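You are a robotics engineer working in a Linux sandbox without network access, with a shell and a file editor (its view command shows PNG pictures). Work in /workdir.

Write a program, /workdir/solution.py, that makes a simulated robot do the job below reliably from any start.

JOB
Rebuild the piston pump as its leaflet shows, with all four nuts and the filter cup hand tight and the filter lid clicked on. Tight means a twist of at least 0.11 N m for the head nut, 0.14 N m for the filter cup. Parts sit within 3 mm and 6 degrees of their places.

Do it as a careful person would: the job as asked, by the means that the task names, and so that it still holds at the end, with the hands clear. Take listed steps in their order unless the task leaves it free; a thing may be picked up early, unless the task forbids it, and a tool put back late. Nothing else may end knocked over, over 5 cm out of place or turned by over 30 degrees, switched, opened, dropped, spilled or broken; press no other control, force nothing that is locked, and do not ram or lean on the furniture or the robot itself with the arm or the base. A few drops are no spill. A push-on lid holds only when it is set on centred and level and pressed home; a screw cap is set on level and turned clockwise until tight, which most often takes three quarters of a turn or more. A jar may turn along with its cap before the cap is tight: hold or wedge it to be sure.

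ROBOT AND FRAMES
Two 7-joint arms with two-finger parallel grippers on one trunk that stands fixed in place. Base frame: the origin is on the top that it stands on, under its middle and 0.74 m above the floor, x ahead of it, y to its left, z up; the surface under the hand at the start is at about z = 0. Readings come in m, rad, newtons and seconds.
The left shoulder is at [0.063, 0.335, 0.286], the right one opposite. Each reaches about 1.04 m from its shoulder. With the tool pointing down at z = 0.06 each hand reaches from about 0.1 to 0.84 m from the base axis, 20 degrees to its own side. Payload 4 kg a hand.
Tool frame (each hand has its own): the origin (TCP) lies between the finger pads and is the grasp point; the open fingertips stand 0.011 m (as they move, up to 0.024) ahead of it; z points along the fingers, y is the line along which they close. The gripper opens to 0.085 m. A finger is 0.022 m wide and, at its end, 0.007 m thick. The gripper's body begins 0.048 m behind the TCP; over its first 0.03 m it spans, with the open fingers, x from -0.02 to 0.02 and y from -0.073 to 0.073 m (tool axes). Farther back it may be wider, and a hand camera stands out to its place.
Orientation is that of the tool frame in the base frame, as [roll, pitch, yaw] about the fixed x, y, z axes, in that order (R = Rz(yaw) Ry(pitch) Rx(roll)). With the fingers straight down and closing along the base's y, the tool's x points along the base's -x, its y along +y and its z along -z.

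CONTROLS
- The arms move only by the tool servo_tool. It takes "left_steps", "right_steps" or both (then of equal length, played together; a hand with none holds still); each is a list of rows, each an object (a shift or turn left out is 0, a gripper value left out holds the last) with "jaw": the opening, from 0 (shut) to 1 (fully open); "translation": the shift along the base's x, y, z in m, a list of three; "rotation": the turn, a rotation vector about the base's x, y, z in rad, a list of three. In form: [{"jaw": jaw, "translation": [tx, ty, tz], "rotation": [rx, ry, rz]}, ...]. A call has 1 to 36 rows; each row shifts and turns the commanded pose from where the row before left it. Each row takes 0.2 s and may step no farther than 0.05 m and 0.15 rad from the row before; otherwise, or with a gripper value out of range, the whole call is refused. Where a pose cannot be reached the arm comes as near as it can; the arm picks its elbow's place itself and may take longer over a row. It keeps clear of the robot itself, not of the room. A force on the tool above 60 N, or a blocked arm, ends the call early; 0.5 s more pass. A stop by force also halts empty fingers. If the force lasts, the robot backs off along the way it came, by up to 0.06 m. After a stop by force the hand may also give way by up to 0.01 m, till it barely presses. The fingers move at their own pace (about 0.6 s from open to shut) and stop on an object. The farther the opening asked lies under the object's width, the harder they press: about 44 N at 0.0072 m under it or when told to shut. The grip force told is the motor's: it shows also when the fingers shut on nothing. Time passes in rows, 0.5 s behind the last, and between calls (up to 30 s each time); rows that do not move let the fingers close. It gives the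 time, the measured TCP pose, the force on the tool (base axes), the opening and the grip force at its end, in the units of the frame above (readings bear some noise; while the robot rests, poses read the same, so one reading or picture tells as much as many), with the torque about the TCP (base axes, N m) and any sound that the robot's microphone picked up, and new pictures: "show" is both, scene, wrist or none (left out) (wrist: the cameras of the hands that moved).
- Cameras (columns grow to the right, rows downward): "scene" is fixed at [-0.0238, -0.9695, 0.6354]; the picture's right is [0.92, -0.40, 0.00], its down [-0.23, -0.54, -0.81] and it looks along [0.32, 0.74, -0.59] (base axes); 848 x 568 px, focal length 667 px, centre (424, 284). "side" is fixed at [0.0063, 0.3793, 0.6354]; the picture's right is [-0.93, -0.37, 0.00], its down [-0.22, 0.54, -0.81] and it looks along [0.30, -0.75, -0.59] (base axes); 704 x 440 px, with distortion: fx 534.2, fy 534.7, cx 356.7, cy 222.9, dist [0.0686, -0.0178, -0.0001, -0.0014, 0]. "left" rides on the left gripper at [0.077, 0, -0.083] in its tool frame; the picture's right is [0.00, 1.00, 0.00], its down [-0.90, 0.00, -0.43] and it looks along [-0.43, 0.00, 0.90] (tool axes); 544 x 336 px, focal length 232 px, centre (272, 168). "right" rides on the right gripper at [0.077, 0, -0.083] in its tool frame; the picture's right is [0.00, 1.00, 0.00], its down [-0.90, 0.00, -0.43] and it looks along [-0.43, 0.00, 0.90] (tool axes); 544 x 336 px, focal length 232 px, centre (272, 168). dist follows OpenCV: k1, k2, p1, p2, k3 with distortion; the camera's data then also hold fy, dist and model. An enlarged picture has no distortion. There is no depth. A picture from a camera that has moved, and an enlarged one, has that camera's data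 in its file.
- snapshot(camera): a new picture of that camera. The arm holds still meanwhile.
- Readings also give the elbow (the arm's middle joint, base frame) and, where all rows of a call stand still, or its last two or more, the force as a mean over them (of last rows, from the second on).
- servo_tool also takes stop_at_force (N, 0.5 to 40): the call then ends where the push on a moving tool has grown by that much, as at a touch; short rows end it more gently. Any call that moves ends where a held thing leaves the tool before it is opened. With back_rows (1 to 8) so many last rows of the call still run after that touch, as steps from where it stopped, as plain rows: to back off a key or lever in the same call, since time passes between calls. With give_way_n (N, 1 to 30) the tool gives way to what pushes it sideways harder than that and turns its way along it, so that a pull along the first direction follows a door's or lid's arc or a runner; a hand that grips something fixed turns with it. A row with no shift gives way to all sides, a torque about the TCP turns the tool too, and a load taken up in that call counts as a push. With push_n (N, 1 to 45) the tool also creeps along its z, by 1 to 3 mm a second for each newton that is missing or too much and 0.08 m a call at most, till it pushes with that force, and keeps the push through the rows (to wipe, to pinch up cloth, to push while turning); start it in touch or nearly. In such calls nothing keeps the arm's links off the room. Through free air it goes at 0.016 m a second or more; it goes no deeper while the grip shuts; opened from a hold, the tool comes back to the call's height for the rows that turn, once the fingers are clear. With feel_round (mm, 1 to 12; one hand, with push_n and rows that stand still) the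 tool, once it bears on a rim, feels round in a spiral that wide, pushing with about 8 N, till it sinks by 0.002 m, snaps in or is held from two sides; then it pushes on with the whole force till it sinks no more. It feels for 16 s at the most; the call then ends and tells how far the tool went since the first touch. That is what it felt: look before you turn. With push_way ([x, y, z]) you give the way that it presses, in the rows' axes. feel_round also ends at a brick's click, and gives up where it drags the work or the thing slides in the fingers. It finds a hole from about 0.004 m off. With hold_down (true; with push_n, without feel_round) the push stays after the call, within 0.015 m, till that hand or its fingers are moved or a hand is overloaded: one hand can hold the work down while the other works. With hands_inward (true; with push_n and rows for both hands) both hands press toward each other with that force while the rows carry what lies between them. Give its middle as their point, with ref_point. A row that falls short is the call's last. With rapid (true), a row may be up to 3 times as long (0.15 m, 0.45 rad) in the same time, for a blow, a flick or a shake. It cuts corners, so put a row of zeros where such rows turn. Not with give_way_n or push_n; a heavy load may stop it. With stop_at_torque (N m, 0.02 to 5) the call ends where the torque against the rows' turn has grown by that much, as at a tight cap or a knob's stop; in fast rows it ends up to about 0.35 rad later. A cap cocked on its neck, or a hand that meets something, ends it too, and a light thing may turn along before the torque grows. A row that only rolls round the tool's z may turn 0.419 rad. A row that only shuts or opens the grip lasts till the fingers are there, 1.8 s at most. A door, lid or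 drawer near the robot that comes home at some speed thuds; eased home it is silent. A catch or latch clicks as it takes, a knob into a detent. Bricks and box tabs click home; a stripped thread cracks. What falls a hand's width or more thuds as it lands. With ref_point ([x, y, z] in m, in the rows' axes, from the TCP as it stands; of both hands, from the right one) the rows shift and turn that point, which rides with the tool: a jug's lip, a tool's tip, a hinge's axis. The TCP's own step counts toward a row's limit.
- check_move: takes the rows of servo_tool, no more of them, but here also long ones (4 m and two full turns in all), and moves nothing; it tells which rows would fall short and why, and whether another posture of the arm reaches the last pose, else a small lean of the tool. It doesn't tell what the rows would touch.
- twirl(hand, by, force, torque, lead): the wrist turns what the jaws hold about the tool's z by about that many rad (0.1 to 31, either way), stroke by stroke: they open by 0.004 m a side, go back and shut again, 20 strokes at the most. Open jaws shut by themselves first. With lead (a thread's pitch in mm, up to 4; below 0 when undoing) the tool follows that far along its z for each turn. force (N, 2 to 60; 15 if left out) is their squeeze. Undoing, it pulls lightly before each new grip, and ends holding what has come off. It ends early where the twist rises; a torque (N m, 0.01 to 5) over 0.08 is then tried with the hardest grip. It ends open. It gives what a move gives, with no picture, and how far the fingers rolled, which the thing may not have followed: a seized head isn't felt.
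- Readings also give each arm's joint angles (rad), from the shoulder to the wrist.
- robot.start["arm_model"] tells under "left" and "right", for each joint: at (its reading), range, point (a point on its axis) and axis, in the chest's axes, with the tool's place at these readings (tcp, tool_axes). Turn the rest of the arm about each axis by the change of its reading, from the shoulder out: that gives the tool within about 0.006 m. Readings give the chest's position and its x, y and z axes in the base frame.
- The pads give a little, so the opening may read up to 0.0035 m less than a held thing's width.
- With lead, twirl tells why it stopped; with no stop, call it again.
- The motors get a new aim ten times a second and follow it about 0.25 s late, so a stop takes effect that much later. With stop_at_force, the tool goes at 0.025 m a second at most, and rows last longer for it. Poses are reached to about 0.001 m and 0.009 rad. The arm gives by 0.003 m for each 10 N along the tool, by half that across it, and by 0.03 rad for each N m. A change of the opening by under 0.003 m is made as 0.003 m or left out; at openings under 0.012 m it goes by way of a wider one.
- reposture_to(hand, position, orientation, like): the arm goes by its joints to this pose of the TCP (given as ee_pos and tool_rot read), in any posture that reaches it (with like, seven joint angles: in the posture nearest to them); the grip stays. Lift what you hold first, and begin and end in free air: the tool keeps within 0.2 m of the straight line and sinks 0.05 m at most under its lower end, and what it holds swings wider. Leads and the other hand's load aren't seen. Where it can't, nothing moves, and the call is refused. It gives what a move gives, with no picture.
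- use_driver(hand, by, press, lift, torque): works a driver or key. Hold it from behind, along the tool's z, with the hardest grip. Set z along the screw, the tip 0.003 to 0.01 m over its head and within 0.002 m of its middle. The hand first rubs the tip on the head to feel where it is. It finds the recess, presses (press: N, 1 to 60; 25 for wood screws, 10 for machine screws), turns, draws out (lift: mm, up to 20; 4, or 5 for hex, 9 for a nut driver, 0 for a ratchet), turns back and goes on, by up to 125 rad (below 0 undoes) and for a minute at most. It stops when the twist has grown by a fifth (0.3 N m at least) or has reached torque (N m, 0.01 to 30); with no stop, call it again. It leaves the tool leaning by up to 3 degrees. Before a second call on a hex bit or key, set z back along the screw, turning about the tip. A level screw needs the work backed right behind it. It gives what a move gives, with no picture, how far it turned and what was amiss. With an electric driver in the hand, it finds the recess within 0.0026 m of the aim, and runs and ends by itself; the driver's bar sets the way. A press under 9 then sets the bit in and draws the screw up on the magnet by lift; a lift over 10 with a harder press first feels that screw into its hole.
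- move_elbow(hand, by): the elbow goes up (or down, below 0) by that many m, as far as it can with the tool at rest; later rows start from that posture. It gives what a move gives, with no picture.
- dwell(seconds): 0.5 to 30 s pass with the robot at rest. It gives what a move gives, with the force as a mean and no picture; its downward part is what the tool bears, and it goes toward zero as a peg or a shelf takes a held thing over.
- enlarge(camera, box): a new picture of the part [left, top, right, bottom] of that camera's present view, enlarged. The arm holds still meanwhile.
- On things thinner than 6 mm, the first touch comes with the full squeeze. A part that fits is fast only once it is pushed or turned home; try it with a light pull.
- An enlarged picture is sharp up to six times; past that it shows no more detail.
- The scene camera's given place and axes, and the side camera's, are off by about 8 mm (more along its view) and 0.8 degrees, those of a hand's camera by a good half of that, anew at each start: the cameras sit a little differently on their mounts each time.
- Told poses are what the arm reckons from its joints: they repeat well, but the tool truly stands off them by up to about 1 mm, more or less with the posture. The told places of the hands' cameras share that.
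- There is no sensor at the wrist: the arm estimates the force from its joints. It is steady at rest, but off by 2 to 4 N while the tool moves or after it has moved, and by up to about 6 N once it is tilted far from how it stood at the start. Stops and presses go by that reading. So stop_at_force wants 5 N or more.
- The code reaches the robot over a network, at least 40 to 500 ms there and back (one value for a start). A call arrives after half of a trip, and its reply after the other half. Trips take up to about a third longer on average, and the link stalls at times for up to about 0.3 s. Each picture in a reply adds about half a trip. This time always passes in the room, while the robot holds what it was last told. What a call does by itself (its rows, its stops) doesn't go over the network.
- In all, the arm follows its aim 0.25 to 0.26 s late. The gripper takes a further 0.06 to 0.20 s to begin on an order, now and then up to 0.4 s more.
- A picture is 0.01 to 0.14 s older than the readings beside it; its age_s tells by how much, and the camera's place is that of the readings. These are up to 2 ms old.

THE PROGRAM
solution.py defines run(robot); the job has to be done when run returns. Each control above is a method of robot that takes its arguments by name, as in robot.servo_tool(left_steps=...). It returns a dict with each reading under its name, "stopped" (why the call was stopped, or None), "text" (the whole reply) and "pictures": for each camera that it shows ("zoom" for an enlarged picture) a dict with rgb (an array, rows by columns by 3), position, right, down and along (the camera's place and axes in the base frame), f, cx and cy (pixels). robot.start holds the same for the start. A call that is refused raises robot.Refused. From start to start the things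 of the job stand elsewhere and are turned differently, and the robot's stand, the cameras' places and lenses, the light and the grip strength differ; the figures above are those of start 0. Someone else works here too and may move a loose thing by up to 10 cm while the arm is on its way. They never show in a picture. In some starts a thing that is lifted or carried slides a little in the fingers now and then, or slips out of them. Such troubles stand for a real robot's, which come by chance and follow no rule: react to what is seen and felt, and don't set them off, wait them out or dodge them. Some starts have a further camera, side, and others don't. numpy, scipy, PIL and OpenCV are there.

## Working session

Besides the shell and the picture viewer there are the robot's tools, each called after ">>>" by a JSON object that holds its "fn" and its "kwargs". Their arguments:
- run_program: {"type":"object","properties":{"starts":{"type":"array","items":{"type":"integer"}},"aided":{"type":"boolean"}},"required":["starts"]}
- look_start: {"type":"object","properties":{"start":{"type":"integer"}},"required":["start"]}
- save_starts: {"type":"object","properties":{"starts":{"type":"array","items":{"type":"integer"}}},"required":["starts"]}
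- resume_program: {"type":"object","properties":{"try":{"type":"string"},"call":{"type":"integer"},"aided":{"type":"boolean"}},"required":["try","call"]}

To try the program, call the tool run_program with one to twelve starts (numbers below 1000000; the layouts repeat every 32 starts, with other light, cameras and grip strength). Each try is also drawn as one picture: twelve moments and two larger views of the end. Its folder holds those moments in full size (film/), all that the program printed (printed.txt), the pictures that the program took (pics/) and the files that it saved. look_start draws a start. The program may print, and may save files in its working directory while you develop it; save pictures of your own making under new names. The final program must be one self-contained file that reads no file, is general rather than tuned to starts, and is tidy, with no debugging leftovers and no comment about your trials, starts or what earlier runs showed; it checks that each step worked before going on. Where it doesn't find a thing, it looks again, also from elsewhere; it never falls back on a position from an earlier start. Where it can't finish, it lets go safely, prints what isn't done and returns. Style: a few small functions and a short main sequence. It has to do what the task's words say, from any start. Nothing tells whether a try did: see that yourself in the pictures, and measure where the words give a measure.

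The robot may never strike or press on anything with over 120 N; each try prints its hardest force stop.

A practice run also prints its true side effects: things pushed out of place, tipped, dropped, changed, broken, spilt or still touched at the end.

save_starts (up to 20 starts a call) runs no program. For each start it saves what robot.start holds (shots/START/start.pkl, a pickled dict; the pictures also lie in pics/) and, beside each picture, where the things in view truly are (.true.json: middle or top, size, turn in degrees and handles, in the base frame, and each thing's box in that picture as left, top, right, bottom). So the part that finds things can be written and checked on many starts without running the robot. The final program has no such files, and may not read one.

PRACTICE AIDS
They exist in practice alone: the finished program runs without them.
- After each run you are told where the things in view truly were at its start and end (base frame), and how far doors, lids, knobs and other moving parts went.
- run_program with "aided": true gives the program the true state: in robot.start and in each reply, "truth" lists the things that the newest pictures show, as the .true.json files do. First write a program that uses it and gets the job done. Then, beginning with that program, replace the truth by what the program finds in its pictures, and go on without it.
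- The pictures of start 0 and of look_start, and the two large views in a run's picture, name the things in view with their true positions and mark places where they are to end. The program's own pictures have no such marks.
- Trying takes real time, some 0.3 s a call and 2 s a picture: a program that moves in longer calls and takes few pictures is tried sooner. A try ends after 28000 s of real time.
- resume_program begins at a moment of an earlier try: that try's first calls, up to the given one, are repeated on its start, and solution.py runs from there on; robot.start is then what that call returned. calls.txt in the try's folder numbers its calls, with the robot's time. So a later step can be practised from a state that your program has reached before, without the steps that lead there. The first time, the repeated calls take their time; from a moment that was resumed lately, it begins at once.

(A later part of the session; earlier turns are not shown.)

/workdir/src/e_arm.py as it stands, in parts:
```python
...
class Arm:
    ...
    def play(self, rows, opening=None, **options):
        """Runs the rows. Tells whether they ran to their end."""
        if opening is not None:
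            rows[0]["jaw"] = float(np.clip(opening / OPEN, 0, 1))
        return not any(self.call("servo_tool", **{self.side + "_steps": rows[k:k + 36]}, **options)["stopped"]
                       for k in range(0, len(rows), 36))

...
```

```bash
cd /workdir; cut -c1-230 runs/010_start15/log.txt | sed 's/servo_tool//'
```

```text
  #1 5.6  0 {} [ 392.6 -515.3  314.9] F [-0.2, 0.3, -0.2] M [-0.05, -0.04, -0.04] w 0.0851 0.0 []
  #2 9.2  15 {} [ 328.9 -105.2  249.5] F [1.5, 0.5, -0.4] M [0.19, -0.14, 0.03] w 0.0851 0.1 []
  #4 13.5  17 {} [ 238.5 -181.7  299.7] F [-0.2, 1.4, -0.2] M [-0.11, -0.2, -0.12] w 0.0851 0.1 []
  #6 17.6  16 {} [ 330.7 -104.9  250.8] F [1.3, 2.0, -0.3] M [-0.29, 0.01, -0.14] w 0.0851 0.0 []
mount [ 1.28 -0.45  4.54] [ 3.07  7.39 -1.77] [ 330.95 -105.81    0.  ] yaw -90.1 tilt [0. 0.] 0.725730479007924
  #8 23.0  22 {} [218.1  22.6 103.1] F [1.8, 1.7, -1.9] M [-0.28, 0.06, 0.14] w 0.0685 0.0 []
look 1 finned cylinder bench [223.41  29.23   0.05] yaw -171.1 tilt [0. 0.] moved [4.41 6.23 0.05] score 0.06
  #10 24.3  2 {} [223.5  29.8  68.7] F [-0.4, 0.6, -1.9] M [-0.23, -0.29, -0.03] w 0.0685 0.1 []
  #11 26.2  6 {'stop_at_force': 8} [222.8  30.3  43.5] F [-0.4, 3.4, -0.2] M [-0.49, -0.36, -0.07] w 0.068 0.0 []
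  #12 27.6  2 {} [222.8  30.4  43.7] F [-0.4, 2.9, 0.1] M [-0.42, -0.35, -0.08] w 0.048 0.1 []
  #13 28.8  3 {} [223.   30.1  84.2] F [0.1, 0.5, -2.1] M [0.03, -0.19, 0.23] w 0.0483 0.1 []
  #14 32.8  17 {} [ 330.5 -166.3  192.5] F [-1.6, 1.0, 0.4] M [-0.09, -0.39, -0.14] w 0.048 0.0 []
pump [ 331.22 -105.97    0.33] yaw -90.1 tilt [0. 0.] [ 0.27 -0.16  0.33] 0.6655654261500822
  #16 34.3  3 {} [ 330.5 -104.6  194. ] F [0.7, 1.0, -0.3] M [-0.03, -0.23, -0.24] w 0.048 0.0 []
  #17 35.1  1 {} [ 331.3 -106.6  182.1] F [0.9, 0.3, -0.8] M [0.15, -0.22, -0.03] w 0.048 0.1 []
look 3 finned cylinder held [ 336.34 -113.15  138.62] yaw -89.9 tilt [-0.08  0.2 ] moved [ 5.28 -6.63  0.12] score 0.18
  held [-5.69  4.61 43.45] [ 0.28 -0.37]
  err [-5.31  7.26 -0.32] [-0.08 -0.29 -0.24]
  #19 36.3  1 {} [326.5 -98.6 181.3] F [0.5, 0.0, -1.2] M [-0.03, -0.03, -0.07] w 0.048 0.1 []
look 4 finned cylinder held [ 331.05 -111.    138.68] yaw -89.9 tilt [-0.33  1.81] moved [ 0.13 -6.76  0.85] score 0.25
  held [-11.47   4.39  42.57] [ 1.9  -0.57]
  err [ 0.04  5.11 -0.38] [-0.09 -0.23 -0.22]
  #21 37.4  1 {} [326.4 -94.2 181.3] F [1.7, 1.6, -1.4] M [-0.12, -0.19, 0.27] w 0.048 0.0 []
look 5 finned cylinder held [ 331.29 -107.82  138.17] yaw -90.2 tilt [-0.59  2.48] moved [ 0.5  -2.01 -0.61] score 0.25
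  held [-12.84   4.58  43.17] [ 2.33 -0.43]
  err [0.07 1.74 0.21] [0.15 0.2  0.08]
  #23 38.5  1 {} [326.3 -91.8 181.2] F [1.9, -0.6, -0.3] M [0.17, 0.03, 0.2] w 0.048 0.1 []
  seat z for tool 93.50599404441552 entry 177.50599404441553
  #24 41.3  11 {'stop_at_force': 8} [326.3 -92.1 171.6] F [-2.5, 1.9, -3.6] M [-0.26, -0.63, -0.1] w 0.048 0.2 []
  #25 45.0  15 {'stop_at_force': 10} [326.5 -92.5  97.9] F [-1.1, 1.4, -1.3] M [-0.25, -0.52, -0.08] w 0.048 0.0 []
  #26 47.3  9 {'stop_at_force': 8} [326.8 -92.1  94. ] F [0.0, 0.6, -0.9] M [-0.12, -0.42, 0.05] w 0.048 0.0 ["stopped in row 9 (right hand): the force on the tool changed by as much as was asked; the commanded pose now 
look 6 finned cylinder down [ 331.58 -107.43   51.49] yaw -90.0 tilt [-0.5   1.93] moved [ 0.35 -2.72  0.75] score 0.10
  #28 48.8  2 {} [326.8 -92.1  94.1] F [1.1, 0.7, -1.0] M [-0.1, -0.21, -0.03] w 0.064 0.0 []
  #29 50.0  3 {} [325.9 -92.1 164.7] F [1.0, 0.9, -2.7] M [0.0, -0.2, 0.02] w 0.064 0.0 []
look 7 finned cylinder after [ 326.05 -109.42   48.96] yaw -90.8 tilt [0. 0.] moved [-4.9  -3.61 -1.04] score 0.12
IN PUMP [ 3.62 -4.9  48.96] yaw -0.7 tilt [0. 0.]
  #31 53.2  11 {} [219.8 119.1 134.1] F [-1.2, 3.9, -1.1] M [-0.44, -0.54, -0.08] w 0.0499 0.0 []
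look 8 piston bench [220.3  116.48  -1.5 ] yaw 97.9 tilt [0. 0.] moved [ 1.3  -2.52 -1.5 ] score 0.51
  #33 54.5  2 {} [219.7 117.8  98.3] F [-0.5, 0.3, -2.1] M [0.0, -0.37, -0.03] w 0.0499 0.0 []
  #34 56.3  6 {'stop_at_force': 8} [219.3 117.6  73.2] F [-0.6, 2.2, 0.4] M [-0.3, -0.25, -0.01] w 0.0499 0.1 []
  #35 58.2  2 {} [219.3 117.4  73.1] F [-0.9, 2.3, 0.4] M [-0.32, -0.27, 0.01] w 0.0376 31.9 []
  #36 59.4  3 {} [220.3 117.  113.7] F [1.2, 1.5, -2.8] M [-0.22, -0.05, -0.07] w 0.0376 32.1 []
  #37 62.6  12 {} [ 330.3 -166.3  223.2] F [2.0, 0.5, -1.7] M [-0.13, 0.21, 0.02] w 0.0376 32.2 []
pump [ 331.41 -105.76   -0.05] yaw -90.1 tilt [0. 0.] [ 0.46  0.05 -0.05] 0.48661126509023145
  #39 64.1  3 {} [ 330.7 -104.   224.9] F [-0.3, 2.8, -1.9] M [-0.47, -0.32, 0.01] w 0.0376 31.4 []
  #40 65.1  2 {} [ 331.3 -106.9  171.9] F [1.2, 0.3, 0.5] M [0.2, -0.08, 0.03] w 0.0376 32.4 []
look 10 piston held [ 332.83 -106.     98.32] yaw 116.7 tilt [-0.21 -1.07] moved [1.5  1.34 0.81] score 0.65
  held [ 1.73  0.38 73.58] [-1.45 -0.02]
  err [-1.18 -0.25 -0.37] [0.38 0.18 0.33]
  #42 66.2  1 {} [ 330.9 -106.5  171.9] F [0.0, 0.7, -1.3] M [0.17, -0.26, 0.06] w 0.0376 32.5 []
look 11 piston held [ 331.88 -104.93   98.3 ] yaw 118.6 tilt [-0.01 -1.72] moved [ 0.72 -0.53 -0.02] score 0.61
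  held [ 1.7   0.45 73.63] [-1.44 -0.1 ]
  err [-0.58 -0.46 -0.34] [-0.28 -0.08 -0.2 ]
  #44 67.3  1 {} [ 330.7 -107.1  171.7] F [-1.4, 0.4, -2.7] M [0.15, -0.35, 0.01] w 0.0376 32.6 []
look 12 piston held [ 331.56 -105.82   98.15] yaw 120.1 tilt [-0.02 -1.68] moved [ 0.54 -0.79  0.07] score 0.61
  held [ 1.61  0.45 73.68] [-1.4  -0.11]
  err [-0.27  0.43 -0.19] [-0.28 -0.09 -0.19]
  #46 68.5  1 {} [ 329.6 -106.6  171.4] F [0.3, 1.3, -3.9] M [-0.05, 0.01, -0.09] w 0.0376 32.1 []
  seat z for tool 99.63395768845494 entry 167.63395768845493
  #47 71.0  9 {'stop_at_force': 8} [ 329.4 -106.5  131.8] F [0.3, 1.6, -2.1] M [-0.17, -0.17, 0.12] w 0.0376 32.1 []
  #48 73.6  10 {'stop_at_force': 8} [ 329.7 -106.8  117.9] F [1.3, 0.1, -1.9] M [-0.09, -0.06, -0.04] w 0.0376 32.2 []
look 13 piston down [ 330.73 -106.35   43.92] yaw 119.5 tilt [-0.21 -1.  ] moved [ 0.45 -0.64 -0.29] score 0.60
  #50 75.2  2 {} [ 329.6 -106.7  117.6] F [1.4, 0.2, -1.2] M [-0.11, -0.04, -0.03] w 0.0464 0.0 []
  #51 76.4  3 {} [ 329.6 -107.   188.3] F [-0.8, 3.4, -2.5] M [-0.36, -0.31, 0.02] w 0.0464 0.0 []
look 14 piston after [ 330.54 -106.44   23.47] yaw -90.4 tilt [0. 0.] moved [-0.41 -0.63 -2.53] score 0.60
IN PUMP [ 0.63 -0.41 23.47] yaw -0.3 tilt [0. 0.]
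  #53 79.1  9 {} [425.5  34.3  93. ] F [0.4, 0.4, 0.4] M [-0.11, -0.15, -0.09] w 0.0685 0.1 []
look 15 valve plate bench [427.03  32.2   12.17] yaw -56.2 tilt [0. 0.] moved [ 2.03 -1.8   0.17] score 0.87
  #55 80.4  2 {} [427.1  34.2  58.3] F [1.4, 1.0, -0.6] M [-0.11, -0.05, -0.06] w 0.0685 0.0 []
  #56 82.2  6 {'stop_at_force': 8} [426.5  33.7  32.8] F [0.6, 1.0, 0.2] M [-0.07, -0.04, 0.05] w 0.0685 0.1 []
  #57 83.9  2 {} [426.4  33.5  32.9] F [0.7, 1.1, -0.5] M [-0.18, 0.03, -0.05] w 0.056 32.4 []
  #58 85.1  3 {} [426.1  33.5  73.3] F [0.0, 1.5, -4.4] M [-0.23, 0.08, 0.04] w 0.056 32.5 []
  #59 88.3  12 {} [ 330.6 -166.1  170.9] F [-0.6, 0.7, -4.1] M [0.0, -0.5, -0.07] w 0.056 32.5 []
pump [ 331.17 -105.71   -0.23] yaw -90.0 tilt [0. 0.] [ 0.22  0.1  -0.23] 0.4343645126452343
  #61 90.0  3 {} [ 331.2 -104.3  170.7] F [3.2, 1.0, -4.6] M [-0.01, 0.1, -0.03] w 0.056 33.2 []
  #62 90.8  1 {} [ 330.3 -106.5  159.6] F [-0.6, -0.6, -5.4] M [0.09, -0.25, 0.02] w 0.056 32.9 []
look 17 valve plate held [ 331.37 -107.51  138.59] yaw -90.4 tilt [-0.17 -0.05] moved [ 1.05 -1.06  0.09] score 0.85
  held [-0.35  0.38 20.74] [ 0.08 -0.19]
  err [-0.2   1.85 -0.82] [-0.13 -0.01  0.38]
  #64 91.9  1 {} [ 330.4 -104.8  158.5] F [0.4, -1.2, -3.8] M [0.3, -0.26, -0.01] w 0.056 32.7 []
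look 18 valve plate held [ 331.07 -105.76  137.44] yaw -89.9 tilt [0.02 0.38] moved [ 0.37 -0.5  -0.33] score 0.85
  held [-0.36  0.38 20.71] [ 0.05 -0.22]
  err [ 0.02 -0.07  0.33] [ 0.33 -0.23 -0.12]
  seat z for tool 114.47855532822233 entry 154.47855532822234
  #66 95.0  11 {'stop_at_force': 8} [ 330.8 -104.5  148.6] F [0.0, 2.6, -2.8] M [-0.41, -0.13, 0.15] w 0.056 33.1 []
  #67 97.0  7 {'stop_at_force': 10} [ 330.6 -104.5  118.3] F [1.7, 1.5, -4.7] M [-0.25, 0.08, -0.1] w 0.056 32.6 []
  #68 99.5  9 {'stop_at_force': 8} [ 330.8 -104.4  110.9] F [-0.9, 3.0, -1.2] M [-0.47, -0.28, 0.04] w 0.056 32.3 []
look 19 valve plate down [ 331.66 -105.41   89.94] yaw -89.9 tilt [-0.01  0.33] moved [ 0.55 -0.55 -0.25] score 0.75
  #70 101.0  2 {} [ 330.6 -104.5  109.8] F [1.6, 1.9, -1.2] M [-0.31, 0.13, -0.05] w 0.0648 0.1 []
  #71 102.2  3 {} [ 330.5 -104.8  180.4] F [0.0, 1.1, -2.4] M [-0.16, -0.27, 0.03] w 0.0648 0.0 []
look 20 valve plate after [ 331.82 -105.49   90.08] yaw -89.9 tilt [0. 0.] moved [ 0.87  0.32 -3.92] score 0.75
IN PUMP [-0.32  0.87 90.08] yaw 0.2 tilt [0. 0.]
  #73 108.9  29 {} [ 487.9 -254.1   89.9] F [0.2, 2.4, -2.7] M [-0.33, -0.05, -0.02] w 0.0269 0.1 []
look 21 disc valve bench [ 488.75 -254.41   -0.33] yaw -156.1 tilt [0. 0.] moved [ 0.75 -0.41 -0.33] score 0.84
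  #75 110.2  2 {} [ 487.8 -253.5   54.3] F [1.2, 0.0, -2.9] M [0.0, 0.04, 0.09] w 0.0269 0.0 []
  #76 112.0  6 {'stop_at_force': 8} [ 488.4 -253.3   28.7] F [1.9, 2.4, -1.4] M [-0.23, 0.05, -0.04] w 0.0269 0.1 []
  #77 113.4  2 {} [ 488.4 -253.5   28.5] F [1.8, 1.3, -3.0] M [-0.04, 0.06, -0.02] w 0.0147 21.0 []
  #78 114.6  3 {} [ 488.  -252.9   69. ] F [0.7, -0.7, -1.8] M [0.15, 0.04, 0.04] w 0.0147 20.2 []
  #79 121.2  29 {} [ 331.  -177.7  179.8] F [0.6, 1.6, -1.9] M [-0.21, -0.25, 0.03] w 0.0147 20.8 []
pump [ 331.38 -105.95   -1.34] yaw -90.2 tilt [0. 0.] [ 0.43 -0.14 -1.34] 0.5056541023204529
  #81 122.7  3 {} [ 330.7 -116.1  177.8] F [0.9, 1.0, -1.7] M [-0.04, -0.2, -0.03] w 0.0147 21.1 []
  #82 123.7  2 {} [ 331.5 -118.2  134.7] F [-1.7, 1.3, 0.1] M [-0.19, -0.52, 0.27] w 0.0147 20.5 []
look 23 disc valve held [ 332.56 -118.87  105.91] yaw 19.4 tilt [-0.41  0.28] moved [ 0.87 -0.73  1.07] score 0.81
  held [-0.13  0.44 29.18] [ 0.36 -0.02]
  err [-1.01  1.47 -1.25] [-0.08  0.39  0.18]
  #84 124.8  1 {} [ 331.  -116.7  134.2] F [1.1, 0.7, 0.8] M [0.05, 0.02, 0.01] w 0.0147 20.4 []
look 24 disc valve held [ 331.77 -117.54  104.96] yaw 20.1 tilt [0.32 0.91] moved [ 0.49 -0.62 -0.05] score 0.86
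  held [ 0.07  0.43 28.75] [0.75 0.03]
  err [-0.56  0.01 -0.31] [ 0.16 -0.29 -0.29]
  #86 125.9  1 {} [ 330.7 -116.8  133.9] F [0.8, 0.1, 1.5] M [0.14, -0.05, -0.07] w 0.0147 20.9 []
look 25 disc valve held [ 331.66 -117.27  104.97] yaw 18.7 tilt [0.05 0.37] moved [ 0.58 -0.69 -0.18] score 0.85
  held [ 0.09  0.44 28.76] [ 0.65 -0.01]
  err [-0.34 -0.04 -0.32] [-0.28 -0.06  0.2 ]
  seat z for tool 125.911569084497 entry 129.411569084497
  #88 129.1  11 {'stop_at_force': 8} [ 330.4 -116.7  124.1] F [0.1, 0.8, -1.8] M [0.0, -0.19, 0.13] w 0.0147 20.4 []
look 26 disc valve down [ 331.25 -117.22   95.09] yaw 18.8 tilt [0.09 0.36] moved [ 0.46 -0.76 -0.26] score 0.72
  #90 130.6  2 {} [ 329.9 -116.3  124.1] F [0.2, 0.5, -1.0] M [0.09, -0.19, -0.08] w 0.0237 0.0 []
  #91 131.8  3 {} [ 330.4 -116.8  194. ] F [-0.1, 1.9, -1.1] M [-0.32, -0.29, -0.15] w 0.0237 0.0 []
look 27 disc valve after [ 331.28 -116.73   94.06] yaw -90.0 tilt [0. 0.] moved [ 0.34  0.58 -4.44] score 0.73
IN PUMP [10.92  0.34 94.06] yaw 0.1 tilt [0. 0.]
  #93 136.5  19 {} [ 312.8 -404.2   89.5] F [-0.4, 1.4, -1.0] M [-0.33, -0.24, 0.1] w 0.0269 0.1 []
look 28 disc valve bench [ 314.78 -404.83   -0.61] yaw -39.0 tilt [0. 0.] moved [ 0.78 -0.83 -0.61] score 0.88
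  #95 137.8  2 {} [ 313.6 -404.7   54.2] F [0.9, 0.8, -3.3] M [-0.21, -0.06, 0.03] w 0.0269 0.0 []
  #96 139.6  6 {'stop_at_force': 8} [ 314.4 -404.5   29.2] F [-1.0, 1.4, 0.7] M [-0.03, -0.26, 0.0] w 0.0269 0.1 []
  #97 141.1  2 {} [ 314.2 -404.4   29.2] F [-1.0, 1.4, 0.7] M [-0.03, -0.24, 0.0] w 0.0147 20.7 []
  #98 142.3  3 {} [ 313.7 -404.4   68.9] F [1.0, 3.8, -3.7] M [-0.63, 0.11, -0.14] w 0.0147 20.7 []
  #99 147.0  20 {} [ 332.1 -154.4  180.4] F [0.6, 0.6, -0.7] M [0.02, -0.05, 0.0] w 0.0147 20.5 []
pump [ 331.57 -105.76   -1.22] yaw -90.1 tilt [0. 0.] [ 0.62  0.05 -1.22] 0.45343079586451
  #101 148.4  3 {} [330.  -92.3 177.9] F [-0.9, -0.2, -2.7] M [0.2, -0.42, 0.11] w 0.0147 20.7 []
  #102 149.7  2 {} [332.4 -95.4 135.3] F [-1.5, 2.1, -1.6] M [-0.23, -0.46, 0.0] w 0.0147 20.8 []
look 30 disc valve held [333.47 -96.72 105.83] yaw 65.0 tilt [-0.67  0.6 ] moved [ 0.96 -1.26  0.39] score 0.79
  held [-0.63  0.5  29.27] [ 0.45 -0.45]
  err [-1.78  2.38 -1.04] [0.15 0.23 0.42]
  #104 150.8  1 {} [329.9 -92.4 133.8] F [0.6, -1.1, -2.0] M [0.16, -0.11, 0.11] w 0.0147 19.6 []
look 31 disc valve held [330.63 -94.12 104.43] yaw 66.1 tilt [-0.53  0.6 ] moved [ 0.12 -1.   -0.11] score 0.82
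  held [-0.74  0.48 29.44] [ 0.41 -0.34]
  err [ 1.05 -0.24  0.36] [ 0.19  0.19 -0.13]
  #106 151.9  1 {} [332.6 -92.3 134.1] F [-0.4, 2.5, -2.4] M [-0.24, -0.04, 0.03] w 0.0147 20.5 []
look 32 disc valve held [333.19 -93.75 104.69] yaw 66.8 tilt [-0.05  0.4 ] moved [ 0.21 -0.76  0.03] score 0.83
  held [-0.67  0.46 29.32] [ 0.46 -0.26]
  err [-1.72 -0.48  0.09] [-0.06 -0.21 -0.11]
  #108 153.1  1 {} [329.8 -93.3 135. ] F [-1.4, 2.6, -2.4] M [-0.35, -0.18, -0.08] w 0.0147 20.4 []
  seat z for tool 126.6078273163232 entry 130.1078273163232
  #109 155.9  11 {'stop_at_force': 8} [330.1 -92.8 124.6] F [2.5, 0.3, -1.9] M [0.05, 0.2, -0.02] w 0.0147 20.6 []
look 33 disc valve down [331.07 -94.57  94.7 ] yaw 66.1 tilt [0.06 0.46] moved [ 0.67 -1.1  -0.57] score 0.74
  #111 157.6  2 {} [330.1 -92.9 124.8] F [1.5, 0.7, -0.8] M [-0.08, -0.01, -0.09] w 0.0227 0.0 []
  #112 158.8  3 {} [330.1 -94.1 195.1] F [0.2, 3.0, -0.4] M [-0.37, -0.23, 0.02] w 0.0227 0.0 []
look 34 disc valve after [332.25 -93.98  94.49] yaw -84.0 tilt [0. 0.] moved [ 1.29  0.33 -4.01] score 0.76
IN PUMP [-11.83   1.29  94.49] yaw 6.0 tilt [0. 0.]
  #114 161.6  9 {} [ 183.7 -104.9   82.9] F [-1.6, -0.4, -0.9] M [0.12, -0.49, -0.06] w 0.0688 0.0 []
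look 35 cylinder head bench [ 184.89 -106.49   -0.12] yaw -101.3 tilt [0. 0.] moved [ 0.89 -0.49 -0.12] score 0.74
  #116 162.9  2 {} [ 185.4 -106.    49.1] F [-1.5, 0.2, 0.1] M [0.04, -0.5, 0.1] w 0.0688 0.1 []
  #117 164.7  6 {'stop_at_force': 8} [ 185.1 -105.5   23.5] F [0.6, 2.0, -1.1] M [-0.31, -0.16, 0.02] w 0.0688 0.1 []
  #118 166.6  2 {} [ 185.2 -105.8   23.7] F [0.2, 2.3, -1.1] M [-0.42, -0.14, 0.14] w 0.056 32.3 []
  #119 167.8  3 {} [ 184.7 -106.3   63.6] F [-0.5, 1.9, -3.9] M [-0.29, -0.41, 0.09] w 0.056 32.9 []
  #120 170.7  11 {} [ 331.8 -166.5  173.6] F [-0.3, 1.2, -3.5] M [-0.13, -0.3, 0.0] w 0.056 32.4 []
pump [ 331.41 -105.52   -3.43] yaw -89.9 tilt [0. 0.] [ 0.45  0.28 -3.43] 0.49549347363714297
  #122 172.2  3 {} [ 329.6 -103.8  170.3] F [0.0, 1.0, -2.3] M [-0.11, -0.28, -0.01] w 0.056 32.3 []
  #123 173.0  1 {} [ 332.2 -105.4  158.1] F [0.5, 2.3, -1.8] M [-0.25, -0.3, 0.05] w 0.056 32.6 []
look 37 cylinder head held [ 332.96 -105.9   134.56] yaw -89.7 tilt [-0.15  0.05] moved [ 0.79 -0.5   0.07] score 0.74
  held [-0.03  0.41 23.59] [ 0.01 -0.22]
  err [-1.58  0.36  0.01] [ 0.04 -0.07 -0.19]
  #125 174.1  1 {} [ 331.1 -104.8  158.7] F [0.9, 2.4, -1.9] M [-0.35, -0.2, 0.04] w 0.056 32.8 []
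look 38 cylinder head held [ 331.93 -105.71  134.87] yaw -89.7 tilt [-0.15 -0.  ] moved [ 0.44 -0.88 -0.24] score 0.75
  held [-0.04  0.4  23.61] [ 0.02 -0.19]
  err [-0.54  0.19 -0.3 ] [-0.02 -0.04 -0.2 ]
  #127 175.2  1 {} [ 329.7 -105.4  158.1] F [1.3, 1.5, -4.3] M [-0.03, -0.08, 0.04] w 0.056 32.3 []
look 39 cylinder head held [ 330.7  -106.09  134.42] yaw -89.7 tilt [-0.11  0.03] moved [ 0.65 -0.64 -0.07] score 0.75
  held [-0.05  0.39 23.61] [ 0.01 -0.16]
  err [0.68 0.55 0.15] [ 0.02 -0.05 -0.18]
  #129 176.3  1 {} [ 330.3 -104.2  158.4] F [0.4, 1.4, -5.2] M [-0.03, -0.18, 0.17] w 0.056 33.1 []
  seat z for tool 122.18197380102642 entry 154.18197380102643
  #130 179.2  11 {'stop_at_force': 8} [ 330.6 -104.4  148.8] F [0.5, 0.6, -2.4] M [-0.05, -0.18, -0.03] w 0.056 32.8 []
  #131 180.6  5 {'stop_at_force': 10} [ 330.8 -104.8  142.4] F [0.9, 0.3, -4.7] M [0.06, -0.03, 0.11] w 0.056 32.9 ["stopped in row 4 (right hand): the force on the tool changed by as much as was asked; the commanded pos
look 40 cylinder head down [ 331.89 -105.89  118.3 ] yaw -90.3 tilt [-0.19  0.13] moved [ 0.68 -1.   -0.49] score 0.43
  #133 182.1  2 {} [ 330.8 -104.7  142.8] F [1.4, 0.7, -2.3] M [0.03, 0.1, 0.09] w 0.0643 0.1 []
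  #134 183.3  3 {} [ 330.5 -105.1  212.5] F [1.9, 2.4, -1.7] M [-0.29, 0.05, -0.1] w 0.0643 0.1 []
look 41 cylinder head after [ 331.67 -105.39   97.96] yaw -90.3 tilt [0. 0.] moved [ 0.71  0.42 -4.04] score 0.69
IN PUMP [-0.42  0.71 97.96] yaw -0.3 tilt [0. 0.]
```

```bash
cd /workdir; ls; ls src dev runs; wc -l src/*.py dev/*.py; cat src/a_geom.py src/b_parts.py
```

```text
dev
lay.py
pics
runs
shots
solution.py
src
start0
summ.py
dev:
e1.py
e2.py
e3.py
e4.py
mont.py
o2.py
ortho.py
shapefit.py
t1.py
t1main.py
xlib.py

runs:
002_start1
004_start7
005_start15
006_start11
007_start11
008_start14
008_start28
008_start4
009_start15
010_start15

src:
a_geom.py
b_parts.py
c_fit.py
e_arm.py
  113 src/a_geom.py
   61 src/b_parts.py
  150 src/c_fit.py
  114 src/e_arm.py
   25 dev/e1.py
   26 dev/e2.py
   25 dev/e3.py
   17 dev/e4.py
   13 dev/mont.py
   16 dev/o2.py
   40 dev/ortho.py
   72 dev/shapefit.py
   80 dev/t1.py
   17 dev/t1main.py
   55 dev/xlib.py
  824 total
"""Rebuilds the piston pump with the right arm and its hand camera.

Lengths are in mm, angles in rad and poses are 4 x 4 matrices in the base frame.
"""
import itertools
from dataclasses import dataclass

import cv2
import numpy as np
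from scipy import ndimage
from scipy.spatial.transform import Rotation

# ---------------------------------------------------------------- geometry

UP = np.array([0.0, 0.0, 1.0])
inv, norm = np.linalg.inv, np.linalg.norm


def pose(at=(0, 0, 0), turn=(0, 0, 0)):
    matrix = np.eye(4)
    matrix[:3, :3], matrix[:3, 3] = cv2.Rodrigues(np.array(turn, float))[0], at
    return matrix


def apply(matrix, points):
    return np.asarray(points) @ matrix[:3, :3].T + matrix[:3, 3]


def moved(matrix, shift=(0, 0, 0), turn=(0, 0, 0)):
    """The pose turned about its own origin and shifted, both in base axes."""
    return pose(matrix[:3, 3] + shift, turn) @ pose(-matrix[:3, 3]) @ matrix


def turn_between(a, b):
    return Rotation.from_matrix(b[:3, :3] @ a[:3, :3].T).as_rotvec()


def wrap(angle):
    return (angle + np.pi) % (2 * np.pi) - np.pi


def heading(angle):
    return np.array([np.cos(angle), np.sin(angle), 0.0])


def bearing(vector):
    return np.arctan2(vector[1], vector[0])


def disc(width, x=0, y=0, sides=32):
    angles = np.arange(sides) * 2 * np.pi / sides
    return np.c_[x + width / 2 * np.cos(angles), y + width / 2 * np.sin(angles)]


def slab(length, width, cut=0, x=0, y=0):
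    """A rectangle with its corners cut."""
    a, b = length / 2, width / 2
    half = [(a, b - cut), (a - cut, b), (cut - a, b), (-a, b - cut)] if cut else [(a, b), (-a, b)]
    return np.r_[half, -np.array(half)] + (x, y)


class Shape:
    """Convex upright prisms (outline, bottom, top), and outlines (outline, height, facing) on their faces."""

    def __init__(self, solids, marks=()):
        self.solids, self.marks = list(solids), list(marks)
        self.corners = [np.array([(*p, z) for p in outline for z in ends]) for outline, *ends in solids]
        self.low, self.high = np.vstack(self.corners).min(0), np.vstack(self.corners).max(0)
        self.middle, self.radius = (self.low + self.high) / 2, norm(self.high - self.low) / 2
        self.planes, rows = [], []

        def edge(a, b, face, other, limb=False):
            count = max(1, round(norm(b - a) / (0.35 + self.radius / 22)))
            for t in (np.arange(count) + 0.5) / count:
                rows.append(np.r_[a + t * (b - a), (b - a) / norm(b - a), face, other, limb])

        for outline, bottom, top in solids:
            flat = np.c_[outline, np.zeros(len(outline))]
            ahead = np.roll(flat, -1, 0)
            sides = np.cross(ahead - flat, UP) / norm(ahead - flat, axis=1)[:, None]
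            self.planes.append((np.r_[sides, [UP, -UP]], np.r_[(sides * flat).sum(1), top, -bottom]))
            for a, b, side, before in zip(flat, ahead, sides, np.roll(sides, 1, 0)):
                edge(a + top * UP, b + top * UP, UP, side)
                edge(a + bottom * UP, b + bottom * UP, -UP, side)
                edge(a + bottom * UP, a + top * UP, side, before, len(outline) > 8)
        for outline, height, facing in marks:
            flat = np.c_[outline, np.full(len(outline), height)]
            for a, b in zip(flat, np.roll(flat, -1, 0)):
                edge(a, b, facing * UP, facing * UP)
        self.edges = np.array(rows)

    def hides(self, points, eye):
        """Which points lie behind the shape, seen from the eye (all in the shape's frame)."""
        hidden = np.zeros(len(points), bool)
        for normals, offsets in self.planes:
            start, rate = points @ normals.T - offsets + 0.1, (eye - points) @ normals.T + 1e-9
            enter = np.where(rate < 0, -start / rate, 0).max(1)
            hidden |= np.maximum(enter, 0) < np.where(rate > 0, -start / rate, 1).min(1)
        return hidden

    def distance(self, points):
        """About how far the nearest of the points is from the shape (below 0 inside it)."""
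        return min((points @ normals.T - offsets).max(1).min() for normals, offsets in self.planes)

    def visible_edges(self, eye):
        """Points on the edges that the eye sees, and the edges' directions there."""
        points, along, face, other, limb = np.split(self.edges, [3, 6, 9, 12], axis=1)
        front, other_front = ((eye - points) * face).sum(1) > 0, ((eye - points) * other).sum(1) > 0
        seen = np.where(limb[:, 0] > 0, front != other_front, front | other_front)
        seen[seen] = ~self.hides(points[seen], eye)
        return points[seen], along[seen]


# ---------------------------------------------------------------- the pump's parts

@dataclass(eq=False)
class Kind:
    name: str
    shape: Shape
    paint: str
    period: float = 0     # the turn about its axis after which it looks the same; 0 for round ones
    count: int = 1
    width: float = 0      # across its y, where it is gripped
    tips: float = 0       # how high on it the fingertips end


@dataclass(eq=False)
class Thing:
    kind: Kind
    where: np.ndarray
    score: float = 1.0

    @property
    def middle(self):
        return apply(self.where, self.kind.shape.middle)


STUDS = [(30, 19), (-30, -19), (30, -19), (-30, 19)]
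POCKETS = [(11.5, 0), (-11.5, 0)]
DECK = slab(78, 56, 4)


def stud_holes(*heights):
    return [(disc(7.1, *stud, 16), z, 1 if z else -1) for stud in STUDS for z in heights]


CRANKCASE = Kind("crankcase", Shape(
    [(slab(132, 108, 8), 0, 12), (slab(96, 76, 10), 12, 50)] + [(disc(5.7, *stud, 10), 50, 133.3) for stud in STUDS],
    [(disc(30), 50, 1)]), "red", np.pi)
CYLINDER = Kind("finned cylinder", Shape(
    [(DECK, 0, 44)], stud_holes(0, 44) + [(disc(39), 44, 1), (disc(39), 0, -1)]), "black", np.pi, 1, 56, 24)
PISTON = Kind("piston", Shape(
    [(disc(37.6), 39, 65.7), (disc(10, sides=12), 0, 39)]), "silver", 0, 1, 38, 52)
PLATE = Kind("valve plate", Shape(
    [(DECK, 0, 8)], stud_holes(0, 8) + [(disc(16.2, *at, 20), 8, 1) for at in POCKETS]), "brass", np.pi, 1, 56, 1.5)
VALVE = Kind("disc valve", Shape(
    [(disc(15), 0.7, 14.1), (disc(6.1, sides=12), 15, 16.5)]), "copper", 0, 2, 15, 6)
HEAD = Kind("cylinder head", Shape(
    [(DECK, 0, 20), (disc(20, sides=16), 20, 26), (disc(11.5, sides=12), 26, 34.5)],
    stud_holes(0, 20)), "silver", np.pi, 1, 56, 4)
NUT = Kind("head nut", Shape(
    [(disc(15, sides=18), 0, 1.2), (disc(15, sides=6), 1.2, 16)],
    [(disc(6.8, sides=16), 16, 1), (disc(6.8, sides=16), 0, -1)]), "black", np.pi / 3, 4, 13, 7)
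CUP = Kind("filter cup", Shape(
    [(disc(50), 0, 30)], [(disc(44), 30, 1), (disc(12, sides=16), 0, -1)]), "black", 0, 1, 50, 14)
FILTER = Kind("pleated filter", Shape(
    [(disc(41.8), 0, 26)], [(disc(23), 26, 1), (disc(23), 0, -1)]), "copper", 0, 1, 42, 15)
LID = Kind("filter lid", Shape(
    [(disc(57), 0, 14.5)], [(disc(22), 18, 1), (disc(51), 0, -1)]), "black", 0, 1, 57, 3)
NUT_BLOCK = Kind("nut block", Shape([(slab(150, 104), 0, 11)]), "brown", np.pi)
PISTON_BLOCK = Kind("piston block", Shape([(slab(60, 60), 0, 31)], [(disc(14, sides=16), 31, 1)]), "brown", np.pi / 2)
PARTS = [CYLINDER, PISTON, PLATE, VALVE, HEAD, NUT, CUP, FILTER, LID]
```

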